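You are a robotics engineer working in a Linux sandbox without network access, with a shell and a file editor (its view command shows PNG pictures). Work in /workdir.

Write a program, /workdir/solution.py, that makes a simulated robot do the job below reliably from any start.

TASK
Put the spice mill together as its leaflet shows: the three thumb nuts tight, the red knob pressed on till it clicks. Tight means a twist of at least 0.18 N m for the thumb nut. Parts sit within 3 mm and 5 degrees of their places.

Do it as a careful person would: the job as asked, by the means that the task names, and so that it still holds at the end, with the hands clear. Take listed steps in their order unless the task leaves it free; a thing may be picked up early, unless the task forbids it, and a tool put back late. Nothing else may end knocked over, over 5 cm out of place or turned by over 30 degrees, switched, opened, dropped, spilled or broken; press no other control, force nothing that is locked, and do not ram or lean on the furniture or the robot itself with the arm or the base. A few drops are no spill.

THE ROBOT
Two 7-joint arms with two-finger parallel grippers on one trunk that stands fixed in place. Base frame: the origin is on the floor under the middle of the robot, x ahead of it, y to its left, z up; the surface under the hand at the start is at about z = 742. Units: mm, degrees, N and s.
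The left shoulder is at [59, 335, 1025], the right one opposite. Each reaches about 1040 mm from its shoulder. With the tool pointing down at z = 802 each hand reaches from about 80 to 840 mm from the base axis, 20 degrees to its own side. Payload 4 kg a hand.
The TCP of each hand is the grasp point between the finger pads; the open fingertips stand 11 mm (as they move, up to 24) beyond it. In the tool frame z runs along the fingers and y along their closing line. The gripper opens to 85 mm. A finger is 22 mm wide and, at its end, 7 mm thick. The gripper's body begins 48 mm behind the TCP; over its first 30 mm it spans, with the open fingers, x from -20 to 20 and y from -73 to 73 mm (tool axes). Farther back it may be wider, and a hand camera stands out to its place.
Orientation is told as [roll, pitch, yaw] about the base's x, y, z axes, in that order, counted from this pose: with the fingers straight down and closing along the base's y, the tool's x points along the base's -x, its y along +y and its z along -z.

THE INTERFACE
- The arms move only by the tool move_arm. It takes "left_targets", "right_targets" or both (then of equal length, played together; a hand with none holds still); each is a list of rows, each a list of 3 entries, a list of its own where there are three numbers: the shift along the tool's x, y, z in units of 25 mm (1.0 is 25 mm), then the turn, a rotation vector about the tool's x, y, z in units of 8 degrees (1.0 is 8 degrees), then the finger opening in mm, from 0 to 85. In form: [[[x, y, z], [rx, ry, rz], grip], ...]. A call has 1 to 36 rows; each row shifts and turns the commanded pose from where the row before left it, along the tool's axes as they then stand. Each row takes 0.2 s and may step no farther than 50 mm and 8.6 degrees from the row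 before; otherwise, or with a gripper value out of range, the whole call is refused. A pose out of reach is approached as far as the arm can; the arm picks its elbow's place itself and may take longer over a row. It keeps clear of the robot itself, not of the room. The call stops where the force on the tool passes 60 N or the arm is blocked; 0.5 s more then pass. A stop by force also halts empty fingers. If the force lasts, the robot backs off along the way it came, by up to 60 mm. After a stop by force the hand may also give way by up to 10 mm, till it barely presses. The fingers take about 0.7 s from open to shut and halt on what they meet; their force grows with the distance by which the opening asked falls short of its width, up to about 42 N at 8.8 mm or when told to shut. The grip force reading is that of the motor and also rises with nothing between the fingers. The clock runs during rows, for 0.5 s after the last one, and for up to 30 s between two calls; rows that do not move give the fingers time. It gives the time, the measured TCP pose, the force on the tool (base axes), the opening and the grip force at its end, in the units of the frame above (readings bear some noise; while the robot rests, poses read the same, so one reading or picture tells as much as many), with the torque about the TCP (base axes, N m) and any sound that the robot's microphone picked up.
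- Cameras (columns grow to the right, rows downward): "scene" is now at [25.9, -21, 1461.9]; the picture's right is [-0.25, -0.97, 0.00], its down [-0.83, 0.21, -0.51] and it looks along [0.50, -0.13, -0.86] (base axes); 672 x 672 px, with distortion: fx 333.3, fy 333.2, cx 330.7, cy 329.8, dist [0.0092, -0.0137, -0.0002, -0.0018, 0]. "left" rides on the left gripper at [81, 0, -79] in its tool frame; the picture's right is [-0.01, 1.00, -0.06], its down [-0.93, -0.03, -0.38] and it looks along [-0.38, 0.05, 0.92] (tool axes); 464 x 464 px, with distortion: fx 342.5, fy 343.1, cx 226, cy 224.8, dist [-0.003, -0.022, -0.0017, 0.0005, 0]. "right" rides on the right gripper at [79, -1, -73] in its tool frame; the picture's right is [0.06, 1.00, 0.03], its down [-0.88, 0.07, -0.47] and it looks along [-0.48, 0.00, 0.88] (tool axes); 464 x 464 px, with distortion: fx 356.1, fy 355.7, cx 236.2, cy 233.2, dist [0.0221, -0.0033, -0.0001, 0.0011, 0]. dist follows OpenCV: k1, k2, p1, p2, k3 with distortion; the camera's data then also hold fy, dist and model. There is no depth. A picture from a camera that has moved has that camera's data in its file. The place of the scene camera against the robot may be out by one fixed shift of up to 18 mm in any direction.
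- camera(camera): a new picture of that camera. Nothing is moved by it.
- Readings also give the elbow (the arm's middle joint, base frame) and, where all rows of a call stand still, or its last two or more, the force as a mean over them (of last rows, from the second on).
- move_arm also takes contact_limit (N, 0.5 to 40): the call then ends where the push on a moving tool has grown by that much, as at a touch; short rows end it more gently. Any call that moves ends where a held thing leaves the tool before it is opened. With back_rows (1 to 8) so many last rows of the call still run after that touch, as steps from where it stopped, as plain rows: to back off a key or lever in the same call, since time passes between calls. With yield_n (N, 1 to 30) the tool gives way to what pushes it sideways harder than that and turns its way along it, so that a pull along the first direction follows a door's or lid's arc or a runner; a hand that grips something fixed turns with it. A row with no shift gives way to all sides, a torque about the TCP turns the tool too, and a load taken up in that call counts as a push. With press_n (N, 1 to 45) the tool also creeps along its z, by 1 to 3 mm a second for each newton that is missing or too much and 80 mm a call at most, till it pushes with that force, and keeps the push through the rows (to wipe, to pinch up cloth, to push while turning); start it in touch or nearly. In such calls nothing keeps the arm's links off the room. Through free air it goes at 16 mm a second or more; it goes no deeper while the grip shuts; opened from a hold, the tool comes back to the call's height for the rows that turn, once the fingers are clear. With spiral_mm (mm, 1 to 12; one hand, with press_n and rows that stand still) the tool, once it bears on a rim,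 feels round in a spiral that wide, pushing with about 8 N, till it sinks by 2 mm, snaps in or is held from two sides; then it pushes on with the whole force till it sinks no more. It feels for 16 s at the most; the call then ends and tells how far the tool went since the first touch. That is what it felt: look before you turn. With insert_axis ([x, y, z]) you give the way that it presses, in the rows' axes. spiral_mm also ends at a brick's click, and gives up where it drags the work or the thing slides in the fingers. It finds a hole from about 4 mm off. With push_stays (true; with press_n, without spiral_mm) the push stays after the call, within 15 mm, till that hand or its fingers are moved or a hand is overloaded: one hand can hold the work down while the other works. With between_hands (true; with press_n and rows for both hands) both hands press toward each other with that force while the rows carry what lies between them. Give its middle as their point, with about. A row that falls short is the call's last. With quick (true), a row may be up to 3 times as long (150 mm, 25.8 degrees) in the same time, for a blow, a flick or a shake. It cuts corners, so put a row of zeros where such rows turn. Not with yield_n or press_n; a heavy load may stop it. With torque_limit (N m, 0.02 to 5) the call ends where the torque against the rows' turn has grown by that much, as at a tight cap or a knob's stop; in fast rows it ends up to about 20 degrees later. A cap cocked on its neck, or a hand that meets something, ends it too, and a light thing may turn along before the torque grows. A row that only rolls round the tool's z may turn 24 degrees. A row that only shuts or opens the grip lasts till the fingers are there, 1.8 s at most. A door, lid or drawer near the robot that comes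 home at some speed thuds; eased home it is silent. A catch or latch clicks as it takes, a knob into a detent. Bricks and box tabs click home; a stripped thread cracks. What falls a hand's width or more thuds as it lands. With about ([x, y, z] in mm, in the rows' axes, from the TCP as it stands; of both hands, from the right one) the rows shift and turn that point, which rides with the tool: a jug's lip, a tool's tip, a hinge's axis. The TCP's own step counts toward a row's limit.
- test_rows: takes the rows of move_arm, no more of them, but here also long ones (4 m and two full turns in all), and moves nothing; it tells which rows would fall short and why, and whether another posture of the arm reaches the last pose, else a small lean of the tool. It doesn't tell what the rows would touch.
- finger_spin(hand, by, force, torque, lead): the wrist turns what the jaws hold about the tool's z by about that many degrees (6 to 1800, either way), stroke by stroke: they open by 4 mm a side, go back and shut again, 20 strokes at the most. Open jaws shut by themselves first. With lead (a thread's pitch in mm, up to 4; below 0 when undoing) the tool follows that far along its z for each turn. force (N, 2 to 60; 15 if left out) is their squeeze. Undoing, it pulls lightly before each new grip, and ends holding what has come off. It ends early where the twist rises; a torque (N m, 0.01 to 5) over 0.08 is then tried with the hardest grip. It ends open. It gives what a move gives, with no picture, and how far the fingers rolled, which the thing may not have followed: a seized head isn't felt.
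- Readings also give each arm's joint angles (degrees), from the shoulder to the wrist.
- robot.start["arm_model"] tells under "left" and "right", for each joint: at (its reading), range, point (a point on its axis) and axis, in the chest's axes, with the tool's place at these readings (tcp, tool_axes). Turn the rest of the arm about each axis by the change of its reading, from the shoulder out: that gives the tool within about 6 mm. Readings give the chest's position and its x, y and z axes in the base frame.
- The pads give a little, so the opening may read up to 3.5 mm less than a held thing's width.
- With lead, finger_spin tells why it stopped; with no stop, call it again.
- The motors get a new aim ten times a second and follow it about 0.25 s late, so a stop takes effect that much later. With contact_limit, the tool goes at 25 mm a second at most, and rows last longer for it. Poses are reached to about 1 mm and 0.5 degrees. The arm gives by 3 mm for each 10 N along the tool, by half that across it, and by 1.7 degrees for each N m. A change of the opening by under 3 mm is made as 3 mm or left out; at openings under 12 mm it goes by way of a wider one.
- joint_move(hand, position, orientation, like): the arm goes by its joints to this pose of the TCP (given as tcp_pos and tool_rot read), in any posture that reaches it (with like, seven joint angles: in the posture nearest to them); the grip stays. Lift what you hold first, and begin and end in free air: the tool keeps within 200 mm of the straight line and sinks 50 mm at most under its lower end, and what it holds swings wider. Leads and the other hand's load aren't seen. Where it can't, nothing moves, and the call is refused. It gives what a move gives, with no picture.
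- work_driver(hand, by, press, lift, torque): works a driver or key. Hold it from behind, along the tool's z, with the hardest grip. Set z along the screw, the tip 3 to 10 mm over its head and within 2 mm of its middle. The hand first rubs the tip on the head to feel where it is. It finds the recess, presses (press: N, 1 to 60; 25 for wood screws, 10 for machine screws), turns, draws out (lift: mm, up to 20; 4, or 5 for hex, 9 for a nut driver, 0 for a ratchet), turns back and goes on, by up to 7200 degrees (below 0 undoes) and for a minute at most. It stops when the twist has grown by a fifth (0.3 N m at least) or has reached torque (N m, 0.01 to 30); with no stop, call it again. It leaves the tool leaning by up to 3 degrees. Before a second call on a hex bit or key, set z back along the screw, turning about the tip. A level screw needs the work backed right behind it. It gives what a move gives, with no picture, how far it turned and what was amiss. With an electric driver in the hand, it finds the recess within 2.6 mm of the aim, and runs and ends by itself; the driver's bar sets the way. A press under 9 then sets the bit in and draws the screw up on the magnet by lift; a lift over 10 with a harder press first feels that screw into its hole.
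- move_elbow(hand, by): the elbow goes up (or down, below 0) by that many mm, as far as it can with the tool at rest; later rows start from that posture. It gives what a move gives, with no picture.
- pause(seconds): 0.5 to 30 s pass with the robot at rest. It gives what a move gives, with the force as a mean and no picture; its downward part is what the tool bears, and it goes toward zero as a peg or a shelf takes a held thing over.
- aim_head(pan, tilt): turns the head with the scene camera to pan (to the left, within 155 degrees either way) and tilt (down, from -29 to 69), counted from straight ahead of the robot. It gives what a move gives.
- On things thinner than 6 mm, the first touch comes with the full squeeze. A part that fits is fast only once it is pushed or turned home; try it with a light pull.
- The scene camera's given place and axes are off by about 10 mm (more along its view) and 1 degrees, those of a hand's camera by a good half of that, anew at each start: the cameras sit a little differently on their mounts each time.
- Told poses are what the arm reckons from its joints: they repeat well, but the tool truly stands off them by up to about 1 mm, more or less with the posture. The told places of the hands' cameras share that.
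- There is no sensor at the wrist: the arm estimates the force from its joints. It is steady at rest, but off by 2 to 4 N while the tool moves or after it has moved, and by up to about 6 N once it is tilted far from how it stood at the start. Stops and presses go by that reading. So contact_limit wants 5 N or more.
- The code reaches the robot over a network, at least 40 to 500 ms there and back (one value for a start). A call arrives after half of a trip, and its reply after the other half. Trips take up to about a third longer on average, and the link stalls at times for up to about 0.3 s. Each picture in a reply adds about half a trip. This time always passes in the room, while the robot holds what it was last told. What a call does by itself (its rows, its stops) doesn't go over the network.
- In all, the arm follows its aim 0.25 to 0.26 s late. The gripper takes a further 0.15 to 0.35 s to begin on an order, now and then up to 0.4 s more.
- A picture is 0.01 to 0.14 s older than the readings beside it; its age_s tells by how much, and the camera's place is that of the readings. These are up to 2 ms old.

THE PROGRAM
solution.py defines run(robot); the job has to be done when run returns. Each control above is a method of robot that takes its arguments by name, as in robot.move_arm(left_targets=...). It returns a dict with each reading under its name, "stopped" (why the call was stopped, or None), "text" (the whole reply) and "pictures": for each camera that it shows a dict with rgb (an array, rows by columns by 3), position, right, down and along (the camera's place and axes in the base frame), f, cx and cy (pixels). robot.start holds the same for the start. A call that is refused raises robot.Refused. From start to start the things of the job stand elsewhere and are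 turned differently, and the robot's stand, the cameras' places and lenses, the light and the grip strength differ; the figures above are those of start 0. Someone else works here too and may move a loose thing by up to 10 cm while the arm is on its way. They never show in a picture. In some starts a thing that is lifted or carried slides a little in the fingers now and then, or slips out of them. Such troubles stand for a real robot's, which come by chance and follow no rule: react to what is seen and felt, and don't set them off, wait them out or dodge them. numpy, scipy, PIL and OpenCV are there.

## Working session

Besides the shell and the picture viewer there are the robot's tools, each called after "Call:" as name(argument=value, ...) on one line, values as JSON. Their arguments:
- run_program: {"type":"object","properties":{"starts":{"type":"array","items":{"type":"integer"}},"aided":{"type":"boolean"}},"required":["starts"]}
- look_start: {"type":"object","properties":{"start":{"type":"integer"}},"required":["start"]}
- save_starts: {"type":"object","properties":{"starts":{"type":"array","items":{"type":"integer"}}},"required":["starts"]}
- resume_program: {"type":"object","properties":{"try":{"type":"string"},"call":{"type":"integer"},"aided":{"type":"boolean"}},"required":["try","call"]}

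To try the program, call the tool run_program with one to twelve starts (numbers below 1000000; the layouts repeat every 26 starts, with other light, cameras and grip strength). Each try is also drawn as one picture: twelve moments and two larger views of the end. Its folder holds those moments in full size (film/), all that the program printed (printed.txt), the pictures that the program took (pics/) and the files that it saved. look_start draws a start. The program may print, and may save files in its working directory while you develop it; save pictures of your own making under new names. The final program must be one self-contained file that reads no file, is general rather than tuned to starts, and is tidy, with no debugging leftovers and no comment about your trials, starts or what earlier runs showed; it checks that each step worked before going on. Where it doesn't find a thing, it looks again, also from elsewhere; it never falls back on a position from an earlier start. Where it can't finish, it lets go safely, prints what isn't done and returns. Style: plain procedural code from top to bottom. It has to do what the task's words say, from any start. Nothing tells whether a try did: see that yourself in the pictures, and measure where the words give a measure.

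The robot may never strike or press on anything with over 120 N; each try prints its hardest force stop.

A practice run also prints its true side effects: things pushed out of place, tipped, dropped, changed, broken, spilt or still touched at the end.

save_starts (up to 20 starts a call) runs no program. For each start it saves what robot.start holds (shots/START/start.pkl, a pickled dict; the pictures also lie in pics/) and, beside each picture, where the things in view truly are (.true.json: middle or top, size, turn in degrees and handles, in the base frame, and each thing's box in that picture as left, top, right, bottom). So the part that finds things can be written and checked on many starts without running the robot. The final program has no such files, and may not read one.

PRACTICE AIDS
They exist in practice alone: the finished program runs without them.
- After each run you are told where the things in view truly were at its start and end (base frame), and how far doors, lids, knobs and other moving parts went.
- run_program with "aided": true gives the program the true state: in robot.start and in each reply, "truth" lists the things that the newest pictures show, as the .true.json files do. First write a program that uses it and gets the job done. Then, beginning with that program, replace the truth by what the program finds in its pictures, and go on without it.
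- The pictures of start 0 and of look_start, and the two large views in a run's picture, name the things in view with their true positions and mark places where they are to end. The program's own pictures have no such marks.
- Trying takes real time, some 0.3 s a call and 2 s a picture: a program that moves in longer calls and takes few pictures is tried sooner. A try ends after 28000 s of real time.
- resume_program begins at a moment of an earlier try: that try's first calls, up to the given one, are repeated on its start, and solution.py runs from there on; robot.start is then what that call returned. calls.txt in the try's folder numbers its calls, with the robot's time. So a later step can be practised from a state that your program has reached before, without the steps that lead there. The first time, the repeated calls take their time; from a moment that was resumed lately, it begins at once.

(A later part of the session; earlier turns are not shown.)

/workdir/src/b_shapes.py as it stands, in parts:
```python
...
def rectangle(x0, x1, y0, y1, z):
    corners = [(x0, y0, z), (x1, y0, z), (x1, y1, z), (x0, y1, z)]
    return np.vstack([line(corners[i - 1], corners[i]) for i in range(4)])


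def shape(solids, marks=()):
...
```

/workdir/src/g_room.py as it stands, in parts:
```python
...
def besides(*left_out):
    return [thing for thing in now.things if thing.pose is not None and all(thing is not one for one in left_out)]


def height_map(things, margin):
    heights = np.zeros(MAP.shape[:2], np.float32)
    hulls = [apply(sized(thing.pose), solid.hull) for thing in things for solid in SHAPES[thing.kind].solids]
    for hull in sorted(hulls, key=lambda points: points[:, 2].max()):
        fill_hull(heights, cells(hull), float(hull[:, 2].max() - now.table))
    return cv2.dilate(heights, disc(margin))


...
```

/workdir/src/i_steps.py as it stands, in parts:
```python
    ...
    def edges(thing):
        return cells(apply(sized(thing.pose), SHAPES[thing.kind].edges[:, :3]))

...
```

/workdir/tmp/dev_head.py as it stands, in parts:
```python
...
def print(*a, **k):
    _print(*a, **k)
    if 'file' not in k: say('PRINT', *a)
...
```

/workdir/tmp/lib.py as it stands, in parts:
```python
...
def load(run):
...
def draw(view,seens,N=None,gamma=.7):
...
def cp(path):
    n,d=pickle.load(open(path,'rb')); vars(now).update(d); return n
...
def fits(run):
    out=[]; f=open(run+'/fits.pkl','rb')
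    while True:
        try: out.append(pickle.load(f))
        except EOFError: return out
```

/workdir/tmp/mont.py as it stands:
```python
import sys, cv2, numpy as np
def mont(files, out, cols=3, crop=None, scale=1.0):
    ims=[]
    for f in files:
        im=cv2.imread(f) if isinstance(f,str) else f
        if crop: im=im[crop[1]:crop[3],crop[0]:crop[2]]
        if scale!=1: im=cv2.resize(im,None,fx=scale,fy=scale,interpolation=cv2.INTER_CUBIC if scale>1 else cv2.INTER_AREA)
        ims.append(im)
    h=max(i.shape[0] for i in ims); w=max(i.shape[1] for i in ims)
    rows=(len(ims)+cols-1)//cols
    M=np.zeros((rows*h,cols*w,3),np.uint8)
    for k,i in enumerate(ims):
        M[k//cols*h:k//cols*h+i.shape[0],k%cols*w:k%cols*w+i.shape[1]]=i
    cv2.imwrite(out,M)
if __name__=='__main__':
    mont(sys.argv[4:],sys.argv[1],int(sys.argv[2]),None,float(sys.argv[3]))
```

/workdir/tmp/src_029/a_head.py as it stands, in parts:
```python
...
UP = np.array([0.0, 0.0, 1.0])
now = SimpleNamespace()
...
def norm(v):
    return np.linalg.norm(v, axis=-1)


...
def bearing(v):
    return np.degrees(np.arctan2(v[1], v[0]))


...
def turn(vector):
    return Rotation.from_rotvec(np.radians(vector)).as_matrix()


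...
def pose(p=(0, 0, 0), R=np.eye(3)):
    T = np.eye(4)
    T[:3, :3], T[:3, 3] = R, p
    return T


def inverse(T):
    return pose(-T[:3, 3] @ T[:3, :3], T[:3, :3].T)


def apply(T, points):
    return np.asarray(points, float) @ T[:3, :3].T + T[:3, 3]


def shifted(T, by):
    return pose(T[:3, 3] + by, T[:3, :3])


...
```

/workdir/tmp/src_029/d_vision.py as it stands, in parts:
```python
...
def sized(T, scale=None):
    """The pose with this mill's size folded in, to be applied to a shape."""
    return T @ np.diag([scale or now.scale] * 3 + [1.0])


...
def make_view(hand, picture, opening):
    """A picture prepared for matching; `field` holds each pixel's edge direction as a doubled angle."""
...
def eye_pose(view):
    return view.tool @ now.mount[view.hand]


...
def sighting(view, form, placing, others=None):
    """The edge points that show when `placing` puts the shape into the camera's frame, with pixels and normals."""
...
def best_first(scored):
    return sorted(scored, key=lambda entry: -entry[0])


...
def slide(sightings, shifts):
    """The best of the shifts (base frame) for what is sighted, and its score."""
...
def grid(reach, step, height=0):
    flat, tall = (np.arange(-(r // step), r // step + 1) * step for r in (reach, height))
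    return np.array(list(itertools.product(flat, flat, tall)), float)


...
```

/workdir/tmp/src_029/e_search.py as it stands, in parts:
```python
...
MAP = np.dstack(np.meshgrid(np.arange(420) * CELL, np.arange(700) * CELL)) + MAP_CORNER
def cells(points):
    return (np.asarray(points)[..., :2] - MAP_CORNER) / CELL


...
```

View /workdir/tmp/m.png

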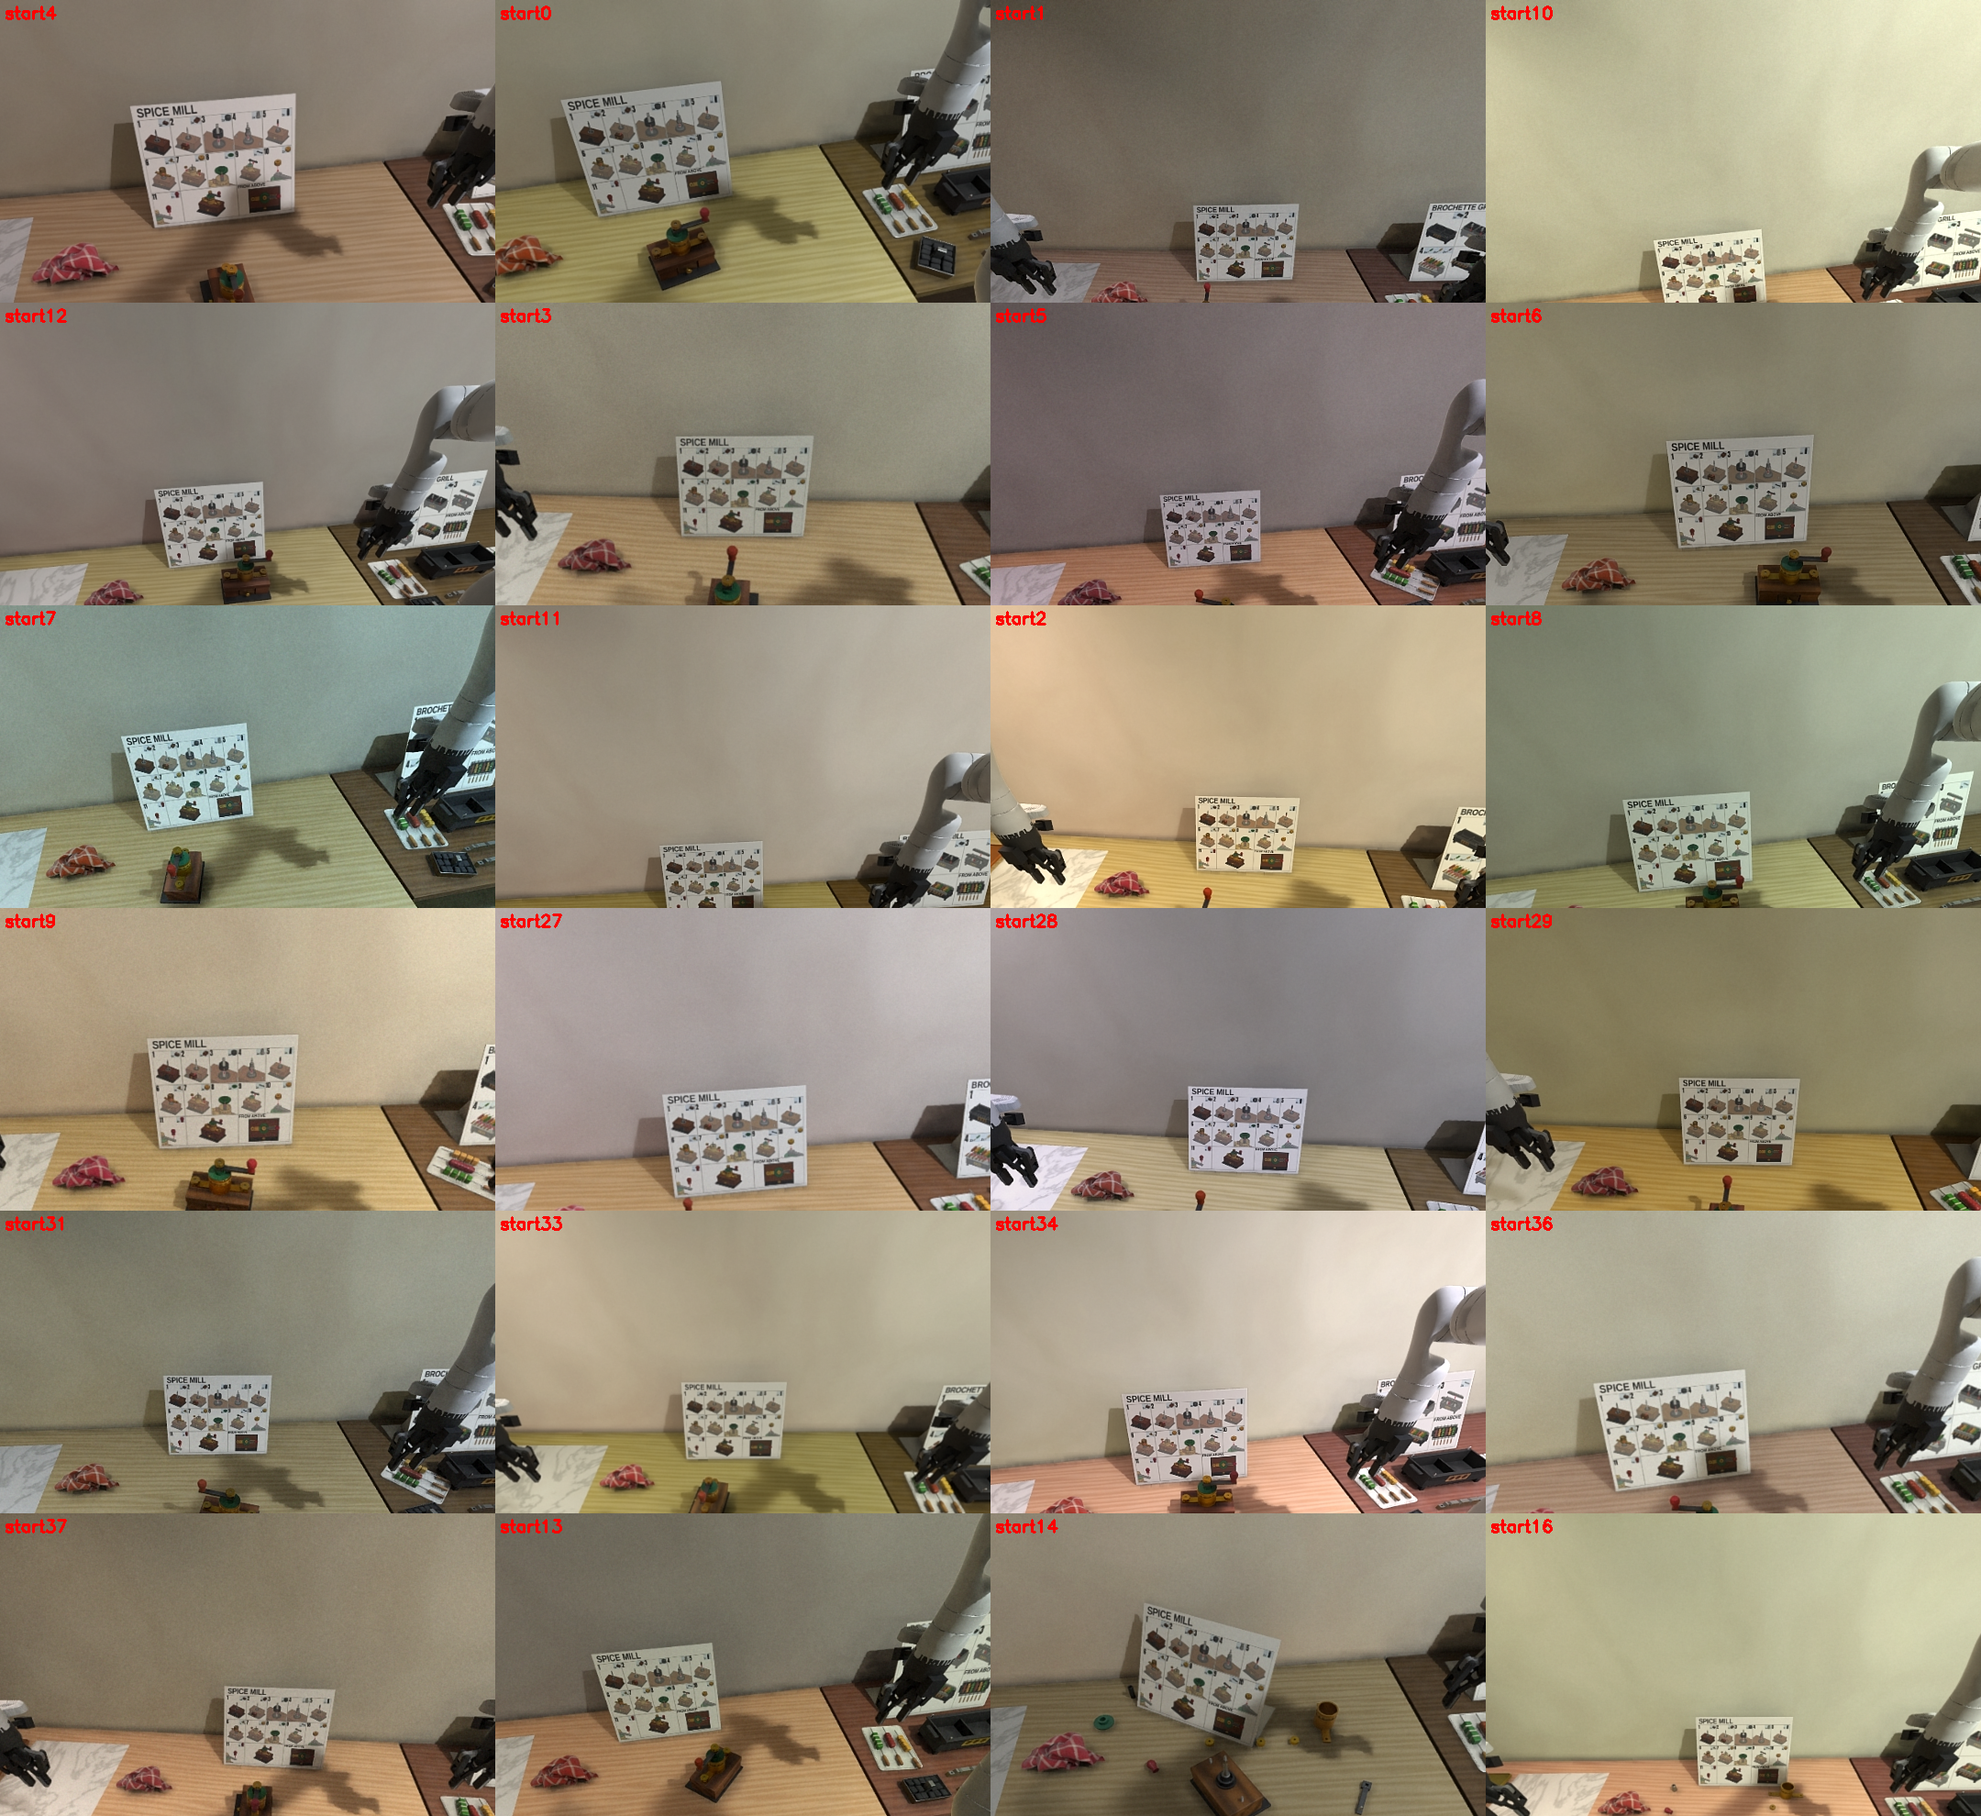

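```bash
cd /workdir && ls runs/*/leaflet.png; python3 tmp/mont.py tmp/m.png 4 1 $(ls runs/029*/leaflet.png); grep -l -i leaflet runs/029_start2*/* 2>/dev/null | head; python3 - <<'E'
exec(open('/workdir/tmp/lib.py').read())
for run in sorted(glob.glob('runs/02[789]*')+glob.glob('runs/033*')):
    try: F=fits(run)
    except: continue
    L=[t for f in F for t in f['truth'] if 'leaflet' in t['name']]
    if L: print(run,{k:v for k,v in L[0].items() if k!='box'})
E
```

```text
runs/029_start27/leaflet.png
runs/029_start28/leaflet.png
runs/029_start29/leaflet.png
runs/029_start31/leaflet.png
runs/029_start33/leaflet.png
runs/029_start34/leaflet.png
runs/029_start36/leaflet.png
runs/029_start37/leaflet.png
runs/033_start13/leaflet.png
runs/033_start14/leaflet.png
runs/033_start16/leaflet.png
runs/029_start27/fits.pkl
runs/029_start27/solution.py
runs/029_start28/fits.pkl
runs/029_start28/solution.py
runs/029_start29/fits.pkl
runs/029_start29/solution.py
runs/027_start0 {'name': 'spice mill leaflet', 'centre': [926.0, -34.0, 879.0], 'size': [434.0, 199.0, 274.0], 'yaw': -91.0, 'tilt': 0, 'foot_top_z': [742.0, 1016.0]}
runs/027_start11 {'name': 'spice mill leaflet', 'centre': [921.0, -108.0, 863.0], 'size': [398.0, 182.0, 251.0], 'yaw': -94.0, 'tilt': 0, 'foot_top_z': [738.0, 989.0]}
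runs/027_start2 {'name': 'spice mill leaflet', 'centre': [955.0, 23.0, 857.0], 'size': [401.0, 184.0, 254.0], 'yaw': -87.0, 'tilt': 0, 'foot_top_z': [731.0, 984.0]}
runs/027_start3 {'name': 'spice mill leaflet', 'centre': [931.0, 117.0, 859.0], 'size': [390.0, 179.0, 246.0], 'yaw': -82.0, 'tilt': 0, 'foot_top_z': [736.0, 982.0]}
runs/027_start4 {'name': 'spice mill leaflet', 'centre': [880.0, -119.0, 885.0], 'size': [438.0, 201.0, 277.0], 'yaw': -90.0, 'tilt': 0, 'foot_top_z': [747.0, 1024.0]}
runs/027_start6 {'name': 'spice mill leaflet', 'centre': [934.0, 7.0, 874.0], 'size': [442.0, 203.0, 279.0], 'yaw': -83.0, 'tilt': 0, 'foot_top_z': [734.0, 1013.0]}
runs/027_start8 {'name': 'spice mill leaflet', 'centre': [942.0, -136.0, 889.0], 'size': [447.0, 205.0, 282.0], 'yaw': -95.0, 'tilt': 0, 'foot_top_z': [748.0, 1030.0]}
runs/027_start9 {'name': 'spice mill leaflet', 'centre': [970.0, 57.0, 887.0], 'size': [449.0, 206.0, 284.0], 'yaw': -84.0, 'tilt': 0, 'foot_top_z': [745.0, 1029.0]}
runs/028_start1 {'name': 'spice mill leaflet', 'centre': [960.0, -22.0, 872.0], 'size': [421.0, 193.0, 266.0], 'yaw': -83.0, 'tilt': 0, 'foot_top_z': [739.0, 1004.0]}
runs/028_start10 {'name': 'spice mill leaflet', 'centre': [887.0, -99.0, 880.0], 'size': [439.0, 201.0, 277.0], 'yaw': -90.0, 'tilt': 0, 'foot_top_z': [742.0, 1019.0]}
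runs/028_start12 {'name': 'spice mill leaflet', 'centre': [933.0, -115.0, 885.0], 'size': [435.0, 199.0, 275.0], 'yaw': -93.0, 'tilt': 0, 'foot_top_z': [748.0, 1022.0]}
runs/028_start4 {'name': 'spice mill leaflet', 'centre': [880.0, -119.0, 885.0], 'size': [438.0, 201.0, 277.0], 'yaw': -90.0, 'tilt': 0, 'foot_top_z': [747.0, 1024.0]}
runs/028_start5 {'name': 'spice mill leaflet', 'centre': [972.0, -134.0, 870.0], 'size': [388.0, 178.0, 245.0], 'yaw': -95.0, 'tilt': 0, 'foot_top_z': [748.0, 993.0]}
runs/028_start6 {'name': 'spice mill leaflet', 'centre': [934.0, 7.0, 874.0], 'size': [442.0, 203.0, 279.0], 'yaw': -83.0, 'tilt': 0, 'foot_top_z': [734.0, 1013.0]}
runs/028_start7 {'name': 'spice mill leaflet', 'centre': [956.0, -30.0, 862.0], 'size': [413.0, 189.0, 261.0], 'yaw': -89.0, 'tilt': 0, 'foot_top_z': [731.0, 992.0]}
runs/028_start9 {'name': 'spice mill leaflet', 'centre': [970.0, 57.0, 887.0], 'size': [449.0, 206.0, 284.0], 'yaw': -84.0, 'tilt': 0, 'foot_top_z': [745.0, 1029.0]}
runs/029_start27 {'name': 'spice mill leaflet', 'centre': [960.0, -22.0, 872.0], 'size': [421.0, 193.0, 266.0], 'yaw': -83.0, 'tilt': 0, 'foot_top_z': [739.0, 1004.0]}
runs/029_start28 {'name': 'spice mill leaflet', 'centre': [955.0, 22.0, 857.0], 'size': [401.0, 184.0, 254.0], 'yaw': -87.0, 'tilt': 0, 'foot_top_z': [731.0, 984.0]}
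runs/029_start29 {'name': 'spice mill leaflet', 'centre': [931.0, 117.0, 859.0], 'size': [390.0, 179.0, 246.0], 'yaw': -82.0, 'tilt': 0, 'foot_top_z': [736.0, 982.0]}
runs/029_start31 {'name': 'spice mill leaflet', 'centre': [972.0, -134.0, 870.0], 'size': [388.0, 178.0, 245.0], 'yaw': -95.0, 'tilt': 0, 'foot_top_z': [748.0, 993.0]}
runs/029_start33 {'name': 'spice mill leaflet', 'centre': [956.0, -30.0, 862.0], 'size': [413.0, 189.0, 261.0], 'yaw': -89.0, 'tilt': 0, 'foot_top_z': [731.0, 992.0]}
runs/029_start34 {'name': 'spice mill leaflet', 'centre': [942.0, -136.0, 889.0], 'size': [447.0, 205.0, 282.0], 'yaw': -95.0, 'tilt': 0, 'foot_top_z': [748.0, 1030.0]}
runs/029_start36 {'name': 'spice mill leaflet', 'centre': [887.0, -99.0, 880.0], 'size': [439.0, 201.0, 277.0], 'yaw': -90.0, 'tilt': 0, 'foot_top_z': [742.0, 1019.0]}
runs/029_start37 {'name': 'spice mill leaflet', 'centre': [921.0, -108.0, 863.0], 'size': [398.0, 182.0, 251.0], 'yaw': -94.0, 'tilt': 0, 'foot_top_z': [738.0, 989.0]}
runs/033_start13 {'name': 'spice mill leaflet', 'centre': [895.0, 65.0, 862.0], 'size': [391.0, 179.0, 247.0], 'yaw': -90.0, 'tilt': 0, 'foot_top_z': [739.0, 985.0]}
runs/033_start14 {'name': 'spice mill leaflet', 'centre': [893.0, -42.0, 857.0], 'size': [390.0, 179.0, 246.0], 'yaw': -90.0, 'tilt': 0, 'foot_top_z': [734.0, 980.0]}
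runs/033_start16 {'name': 'spice mill leaflet', 'centre': [914.0, -140.0, 873.0], 'size': [395.0, 181.0, 250.0], 'yaw': -97.0, 'tilt': 0, 'foot_top_z': [748.0, 998.0]}
```

View /workdir/tmp/m.png

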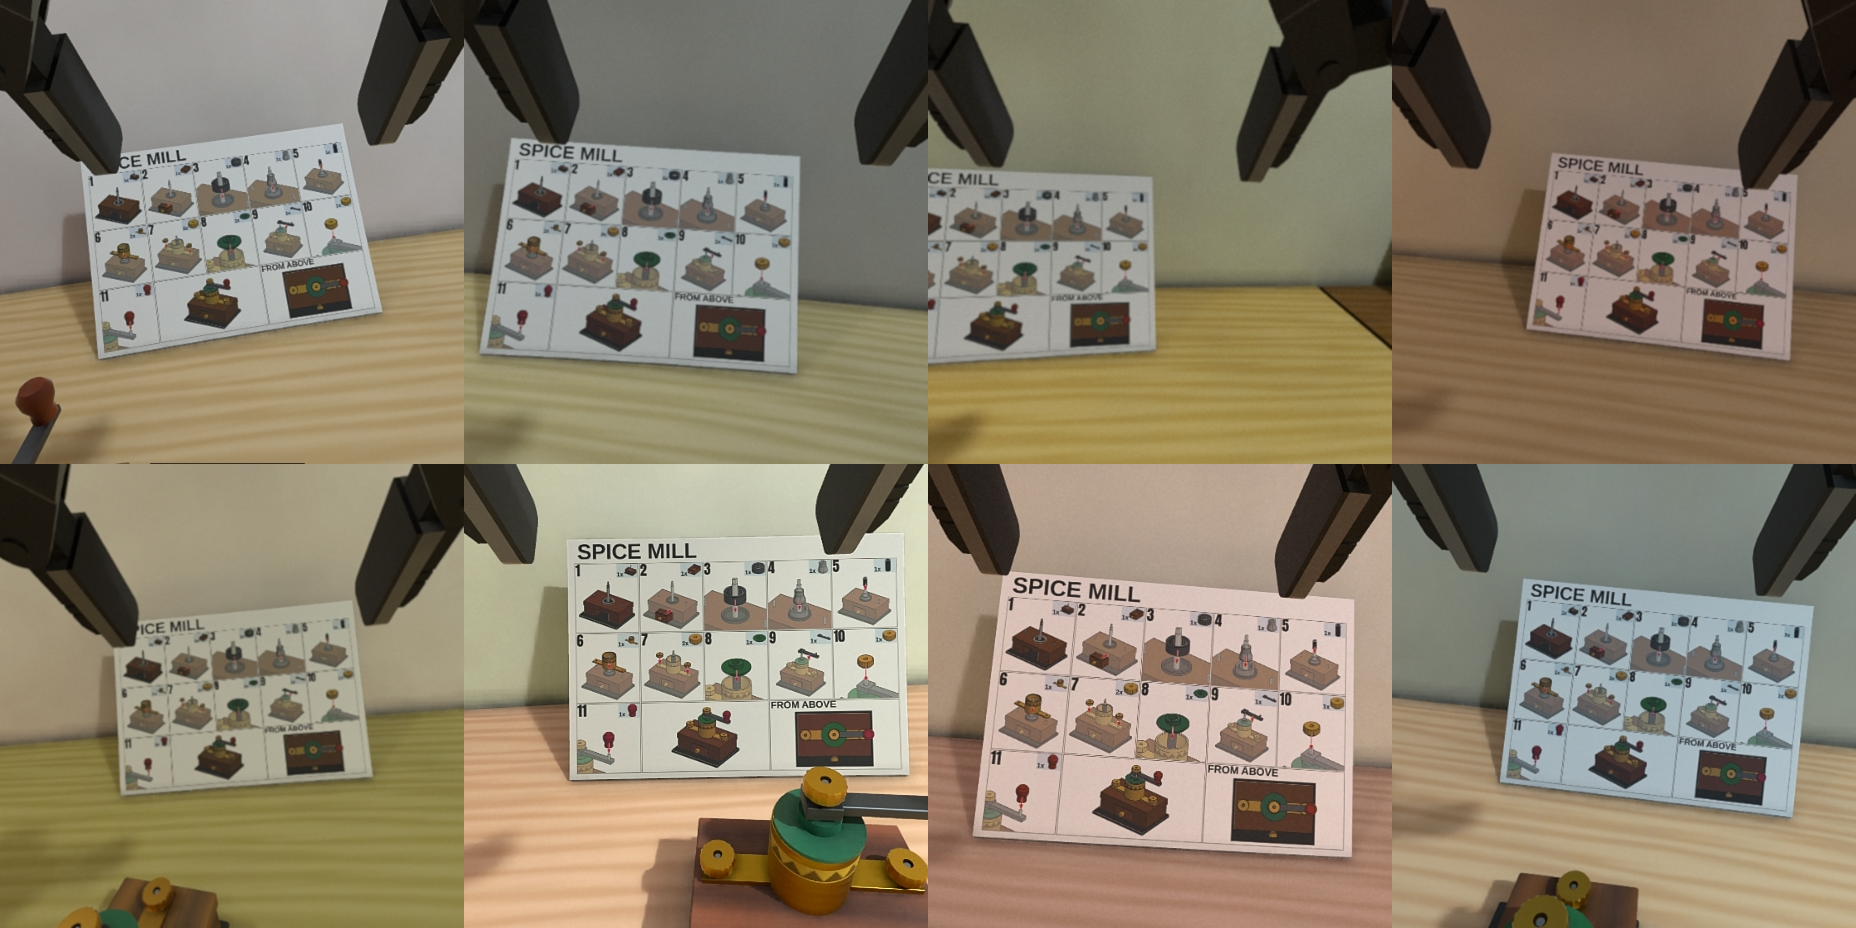

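```bash
cd /workdir && cp -r src tmp/src_031 && python3 - <<'E'
import cv2, numpy as np
im=cv2.imread('runs/029_start36/leaflet.png')
big=cv2.resize(im,None,fx=3,fy=3,interpolation=cv2.INTER_CUBIC)
src=np.float32([[1003-928,572-464],[1355-928,600-464],[1352-928,856-464],[973-928,836-464]])
H=cv2.getPerspectiveTransform(src,np.float32([[50,50],[1050,50],[1050,717],[50,717]]))
cv2.imwrite('tmp/m.png',cv2.warpPerspective(im,H,(1100,767),flags=cv2.INTER_CUBIC))
E
ls runs/029_start36/pics | head -70 | tr '\n' ' '; cat runs/029_start36/pics/1011_scene.json; head -30 runs/029_start36/calls.txt
```

```text
000_left.json 000_left.png 000_right.json 000_right.png 000_scene.json 000_scene.png 007_left.json 007_left.png 009_left.json 009_left.png 011_left.json 011_left.png 014_left.json 014_left.png 021_right.json 021_right.png 023_right.json 023_right.png 025_right.json 025_right.png 028_right.json 028_right.png 033_left.json 033_left.png 036_left.json 036_left.png 038_left.json 038_left.png 041_left.json 041_left.png 043_left.json 043_left.png 046_left.json 046_left.png 053_right.json 053_right.png 055_right.json 055_right.png 058_right.json 058_right.png 060_right.json 060_right.png 063_right.json 063_right.png 065_right.json 065_right.png 069_right.json 069_right.png 072_right.json 072_right.png 074_right.json 074_right.png 077_right.json 077_right.png 082_left.json 082_left.png 084_left.json 084_left.png 087_left.json 087_left.png 089_left.json 089_left.png 092_left.json 092_left.png 095_left.json 095_left.png 1011_scene.json 1011_scene.png 1013_right.json 1013_right.png {"position": [40.1, -20.0, 1476.5], "right": [-0.2044, -0.9789, 0.0], "down": [-0.7506, 0.1568, -0.642], "along": [0.6284, -0.1312, -0.7667], "f": 348.6, "cx": 326.0, "cy": 336.5, "fy": 348.7, "dist": [-0.0044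, -0.0022, -0.0007, -0.0009, 0], "model": "radial", "age_s": 0.041}1 1.3 s move_arm
2 11.2 s joint_move
3 13.3 s move_arm
4 20.0 s move_arm
5 20.4 s camera
6 22.4 s move_arm
7 22.8 s camera
8 24.4 s move_arm
9 24.8 s camera
10 26.6 s move_arm
11 26.9 s camera
12 28.9 s move_arm
13 32.4 s move_arm
14 34.5 s joint_move
15 37.5 s move_arm
16 37.9 s camera
17 39.9 s move_arm
18 40.2 s camera
19 41.8 s move_arm
20 42.2 s camera
21 43.8 s move_arm
22 44.1 s camera
23 46.1 s move_arm
24 49.1 s move_arm
25 51.8 s move_arm
26 52.1 s camera
27 55.3 s move_arm
28 55.7 s camera
29 58.5 s move_arm
30 59.0 s camera
```

View /workdir/tmp/m.png

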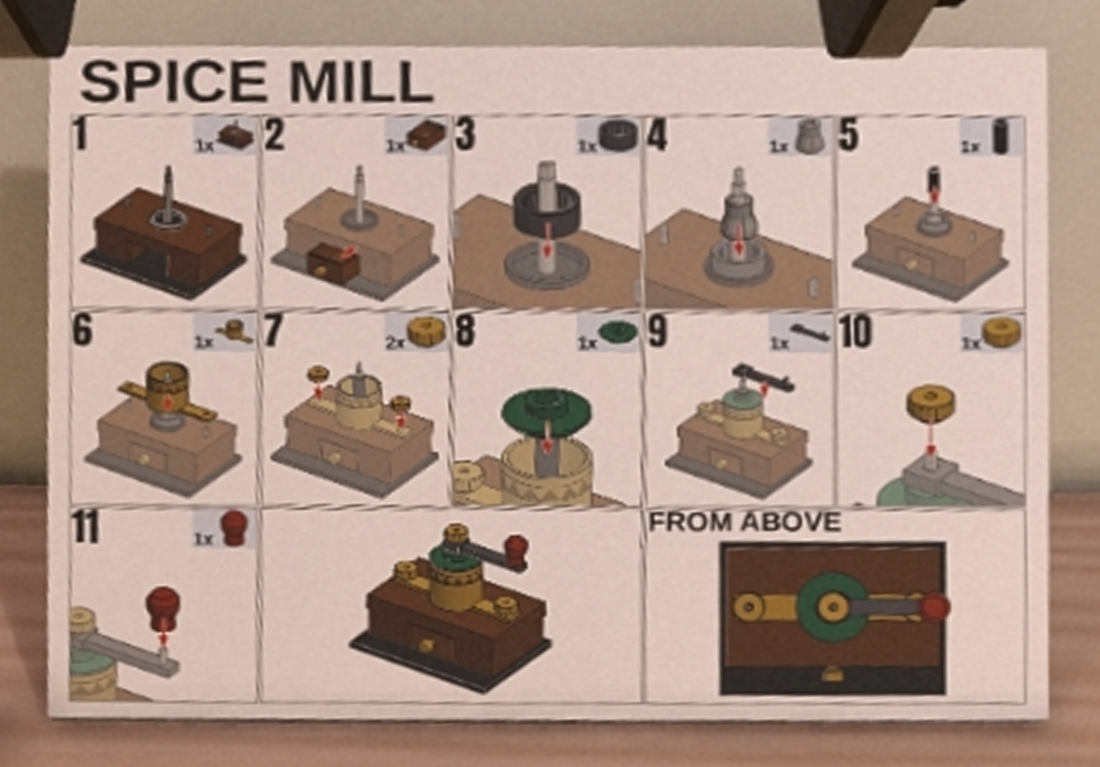

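```bash
cd /workdir && cat > tmp/u2.py <<'E'
exec(open('/workdir/tmp/lib.py').read())
from multiprocessing import Pool
CARD = pose((0,-96,0), turn((70,0,0)))
def on_card(edges): return np.hstack([apply(CARD, edges[:,:3]), edges[:,3:]@CARD[:3,:3].T])
LEAFLET = SimpleNamespace(solids=[], edges=on_card(np.vstack([rectangle(-210,210,0,280,0), rectangle(71.8,166.3,9.2,73.4,0)[::3]])), flanks=np.zeros((0, 8)), bends=np.zeros((0, 12)))
def fit_leaflet(views, guess, shifts, yaws, sizes):
    tried=[]
    for yaw,size in itertools.product(yaws,sizes):
        T=guess@sized(pose(R=turn(yaw*UP)),size)
        score,shift=slide([sighting(v,LEAFLET,inverse(eye_pose(v))@T,None if v.hand=='scene' else []) for v in views],shifts)
        tried.append((score,shifted(T,shift)))
    return best_first(tried)[0]
def pv(f,o=85):
    p=json.load(open(f[:-3]+'json')); p['rgb']=cv2.imread(f)[:,:,::-1]
    return make_view(f.split('_')[-1][:-4],p,o)
def desc(s,T,t): return '%.2f d %s yaw %.1f W %.0f'%(s,np.round(T[:2,3]-t['centre'][:2]),bearing(T[:3,0])-t['yaw'],norm(T[:3,0])*420-t['size'][0])
def job(run):
    cp(run+'/cp_01.pkl')
    t=[t for f in fits(run) for t in f['truth'] if 'leaflet' in t['name']][0]
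    now.mount['scene']=now.told_mount['scene']=np.eye(4)
    pics=sorted((f for f in glob.glob(run+'/pics/*.png') if '/000_' not in f),key=lambda f:int(os.path.basename(f).split('_')[0]))
    S=pv([f for f in pics if 'scene' in f][0]); t0=time.time()
    s,T=fit_leaflet([S],pose((920,-50,742),turn(-90*UP)),grid(300,8)[abs(grid(300,8)[:,0])<150],range(-24,25,3),np.arange(.88,1.13,.03))
    out=run[5:]+' '+desc(s,T,t)+' %.0fs'%(time.time()-t0)
    V=[v for v in map(pv,pics[:26]) if eye_pose(v)[2,2]<-.995 and abs(eye_pose(v)[0,3]-710)<15]
    s,T=fit_leaflet(V,shifted(T,(now.table-742)*UP),grid(50,2.5),np.arange(-5,5.1,1),np.arange(.94,1.061,.012))
    out+=' | %d '%len(V)+desc(s,T,t)
    s,T=fit_leaflet(V,T,grid(3,.7),np.arange(-.9,1,.3),np.arange(.988,1.013,.003))
    out+=' | '+desc(s,T,t)+' %.0fs'%(time.time()-t0)
    return out,[draw(v,[sighting(v,LEAFLET,inverse(eye_pose(v))@T,[])]) for v in V]
runs=sorted(glob.glob('runs/02[89]*')+glob.glob('runs/033*')+['runs/027_start%d'%i for i in (0,2,3,8,11)])
with Pool(4) as p: R=p.map(job,runs)
for r in R: print(r[0])
mont(R[0][1]+R[5][1]+R[-2][1],'tmp/m.png',6,scale=.7)
E
nproc; python3 tmp/u2.py
```

```text
2
027_start0 0.62 d [42.  0.] yaw 4.0 W 11 4s | 6 0.66 d [2. 0.] yaw 0.0 W 1 | 0.61 d [3. 1.] yaw 0.3 W 3 10s
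027_start11 0.72 d [15.  2.] yaw 1.0 W -3 4s | 6 0.65 d [ 2. -0.] yaw 0.0 W 2 | 0.65 d [ 2. -0.] yaw 0.0 W -1 10s
027_start2 0.63 d [-3. 15.] yaw 6.0 W -6 5s | 6 0.72 d [2. 0.] yaw 1.0 W -1 | 0.77 d [3. 0.] yaw 0.7 W 1 9s
027_start3 0.57 d [53. -7.] yaw 4.0 W 17 4s | 6 0.67 d [3. 0.] yaw 1.0 W 3 | 0.66 d [ 3. -1.] yaw 0.4 W -1 9s
027_start8 0.57 d [18.  6.] yaw 5.0 W -2 4s | 6 0.66 d [ 3. -2.] yaw 0.0 W 4 | 0.66 d [ 2. -1.] yaw 0.3 W 1 8s
028_start1 0.68 d [-16.  12.] yaw 2.0 W -14 4s | 7 0.69 d [ 4. -0.] yaw 0.0 W 1 | 0.74 d [4. 0.] yaw 0.0 W 4 10s
028_start10 0.64 d [  9. -15.] yaw 3.0 W -6 5s | 6 0.58 d [ 2. -2.] yaw 0.0 W -6 | 0.59 d [ 1. -2.] yaw 0.0 W -6 12s
028_start12 0.66 d [11. 17.] yaw 3.0 W -2 3s | 6 0.60 d [ 1. -0.] yaw 1.0 W -2 | 0.63 d [ 2. -1.] yaw 0.7 W -2 9s
028_start4 0.64 d [32.  5.] yaw 3.0 W 7 3s | 6 0.57 d [2. 0.] yaw 0.0 W 2 | 0.58 d [1. 1.] yaw 0.3 W -1 8s
028_start5 0.69 d [ 28. -12.] yaw 5.0 W 7 4s | 6 0.69 d [3. 0.] yaw 0.0 W 2 | 0.75 d [ 2. -0.] yaw 0.3 W -0 8s
028_start6 0.63 d [18. -1.] yaw 2.0 W -9 5s | 6 0.68 d [3. 2.] yaw 0.0 W 1 | 0.68 d [2. 1.] yaw 0.0 W -0 11s
028_start7 0.65 d [28.  4.] yaw 2.0 W 7 3s | 6 0.71 d [3. 2.] yaw 0.0 W 2 | 0.72 d [3. 2.] yaw 0.0 W 1 7s
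028_start9 0.63 d [-2. -3.] yaw 3.0 W -16 4s | 7 0.71 d [ 3. -0.] yaw 0.0 W -1 | 0.79 d [4. 0.] yaw 0.3 W 1 9s
029_start27 0.60 d [16. -4.] yaw 5.0 W 12 4s | 6 0.70 d [4. 1.] yaw 0.0 W 1 | 0.72 d [4. 2.] yaw 0.3 W -0 8s
029_start28 0.71 d [21. 16.] yaw 3.0 W -6 5s | 6 0.63 d [4. 1.] yaw 1.0 W 3 | 0.74 d [3. 2.] yaw 0.7 W 2 8s
029_start29 0.66 d [13.  9.] yaw 1.0 W -8 4s | 6 0.68 d [ 0. -1.] yaw 1.0 W -3 | 0.72 d [ 1. -1.] yaw 0.7 W -1 8s
029_start31 0.65 d [28. 12.] yaw 2.0 W 7 4s | 6 0.72 d [ 3. -0.] yaw 0.0 W 2 | 0.78 d [ 3. -0.] yaw 0.3 W 1 9s
029_start33 0.74 d [20. 12.] yaw 2.0 W -6 3s | 6 0.66 d [2. 2.] yaw 0.0 W 4 | 0.71 d [ 2. -0.] yaw -0.3 W 0 8s
029_start34 0.61 d [18. -2.] yaw 2.0 W -2 2s | 6 0.63 d [3. 0.] yaw 0.0 W 4 | 0.64 d [ 2. -0.] yaw 0.3 W 2 7s
029_start36 0.62 d [33.  9.] yaw 0.0 W 6 3s | 6 0.56 d [ 0. -1.] yaw 0.0 W -4 | 0.57 d [-0. -2.] yaw 0.0 W -7 8s
029_start37 0.63 d [ -9. -14.] yaw 4.0 W -3 4s | 6 0.61 d [ 1. -2.] yaw 0.0 W -3 | 0.68 d [ 2. -0.] yaw 0.0 W 0 9s
033_start13 0.61 d [ 9. 13.] yaw 3.0 W -9 4s | 6 0.56 d [2. 0.] yaw 1.0 W 0 | 0.63 d [ 2. -1.] yaw 0.4 W -1 6s
033_start14 0.33 d [-45.  40.] yaw -24.0 W 5 5s | 6 0.11 d [-38.   5.] yaw -21.0 W -14 | 0.12 d [-38.   5.] yaw -21.3 W -11 10s
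033_start16 0.68 d [-2. -6.] yaw 4.0 W -0 3s | 6 0.57 d [ 3. -1.] yaw 0.0 W -0 | 0.62 d [ 2. -2.] yaw 0.3 W -0 6s
```

View /workdir/tmp/m.png

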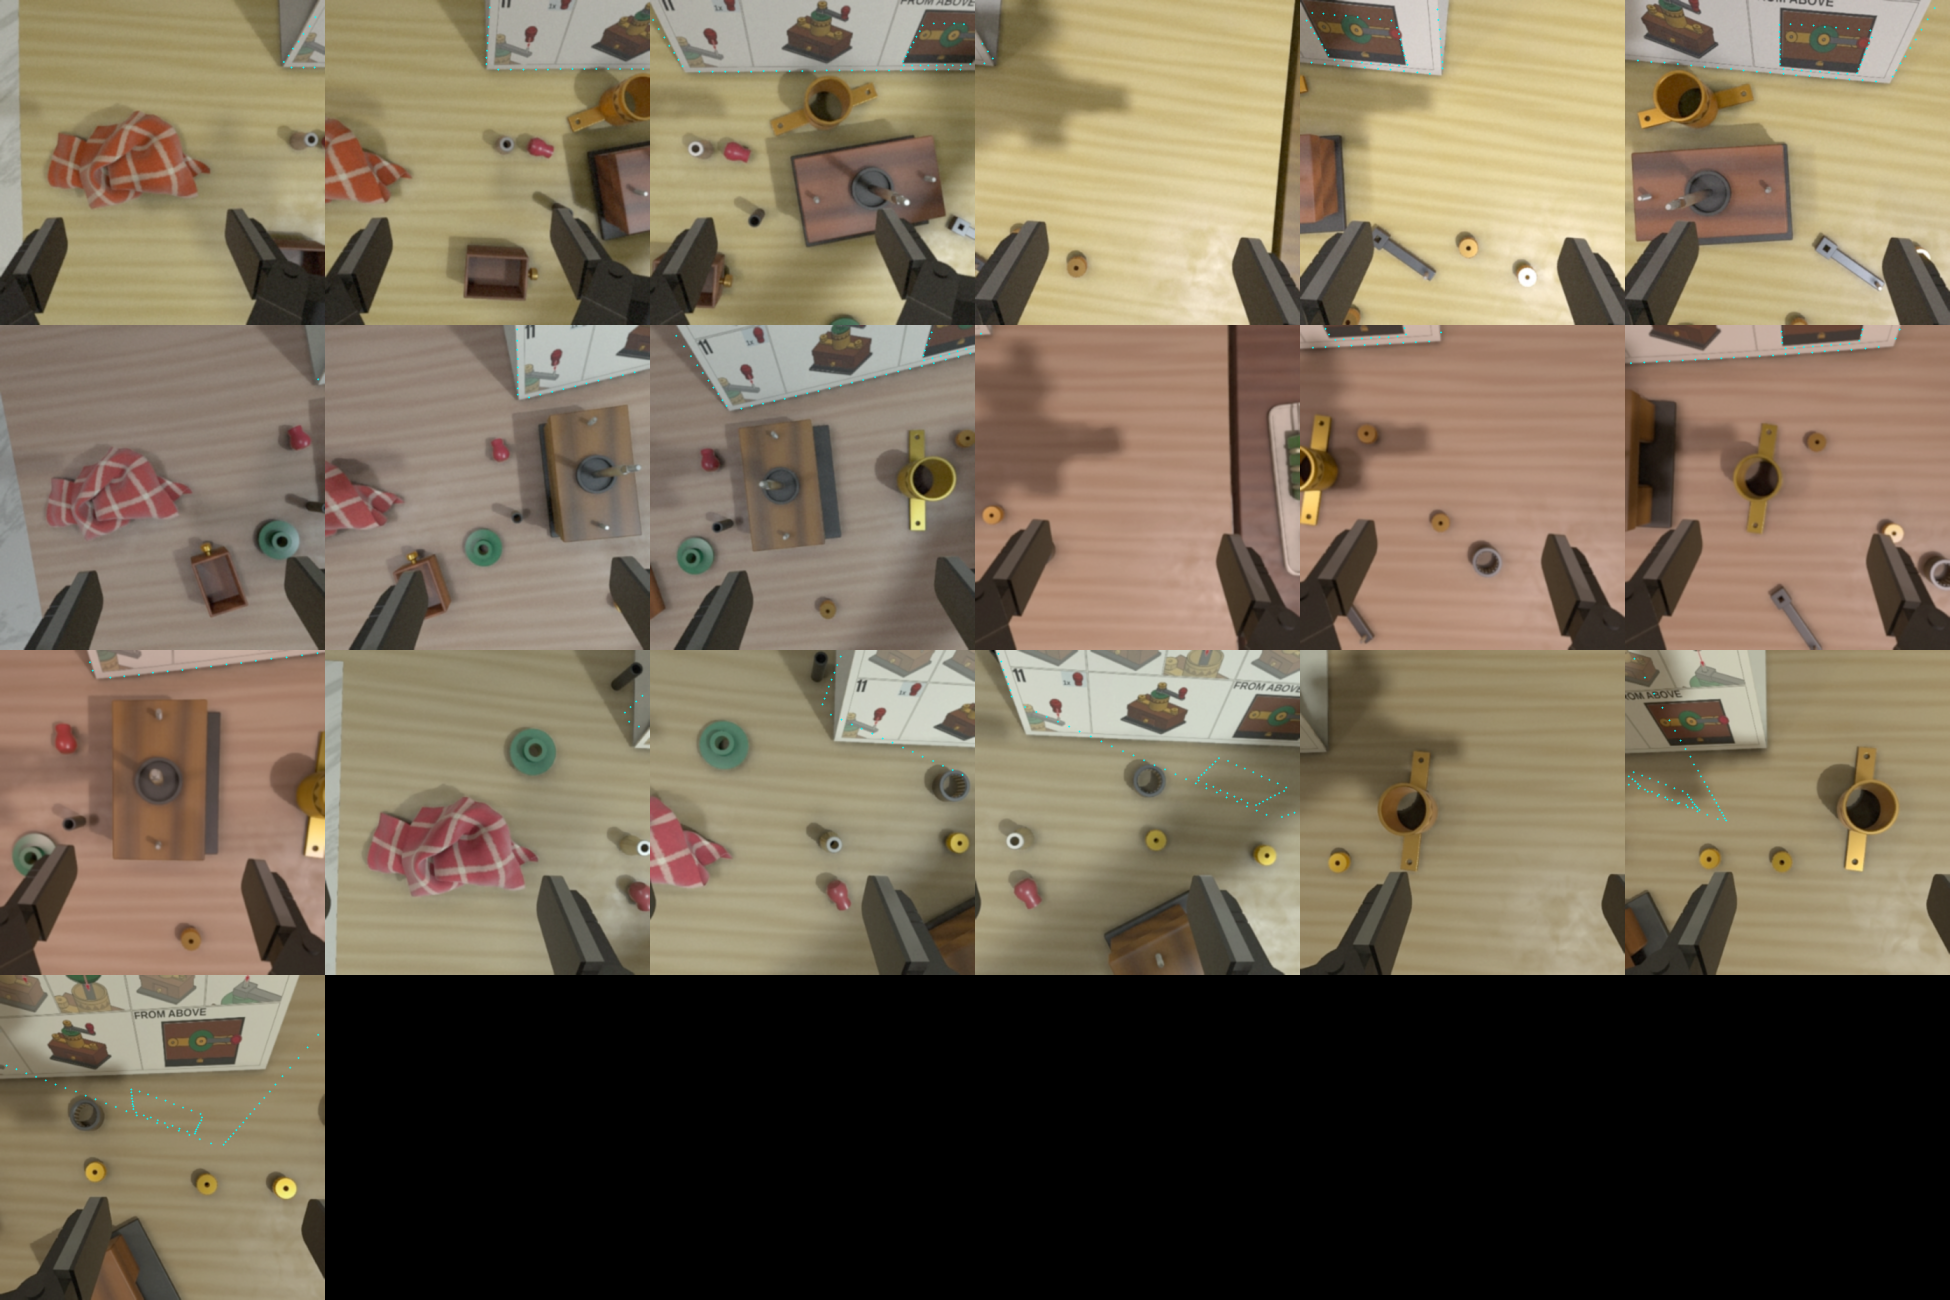

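```bash
cd /workdir && cat > tmp/u3.py <<'E'
exec(open('/workdir/tmp/lib.py').read())
ims=[]
runs=['runs/027_start%d'%i for i in (0,2,3,8,11)]+sorted(glob.glob('runs/028*')+glob.glob('runs/033*'))
for run in runs:
    cp(run+'/cp_01.pkl')
    t=[t for f in fits(run) for t in f['truth'] if 'leaflet' in t['name']][0]
    im=np.zeros((*MAP.shape[:2],3),np.uint8); im[...,0]=np.clip(now.clutter*2,0,200)
    im[...,1]=np.clip(height_map(besides(),0)*20,0,255)
    L=pose(t['centre'],turn(t['yaw']*UP)); w,d,h=np.array(t['size'])/2
    cv2.polylines(im,[cells(apply(L,[(-w,-d,0),(w,-d,0),(w,d,0),(-w,d,0)])).astype(np.int32)],True,(0,0,255),2)
    im=np.ascontiguousarray(im.transpose(1,0,2)[::-1,::-1]); cv2.putText(im,run[9:],(5,30),0,1,(255,255,255),2)
    ims.append(im)
mont(ims,'tmp/m.png',4,scale=.7)
E
python3 tmp/u3.py; python3 tmp/mont.py tmp/m2.png 3 1 runs/032_start1[578]/pics/000_scene.png; ls runs/032_start15
```

```text
calls.txt
film
film.png
pics
printed.txt
solution.py
```

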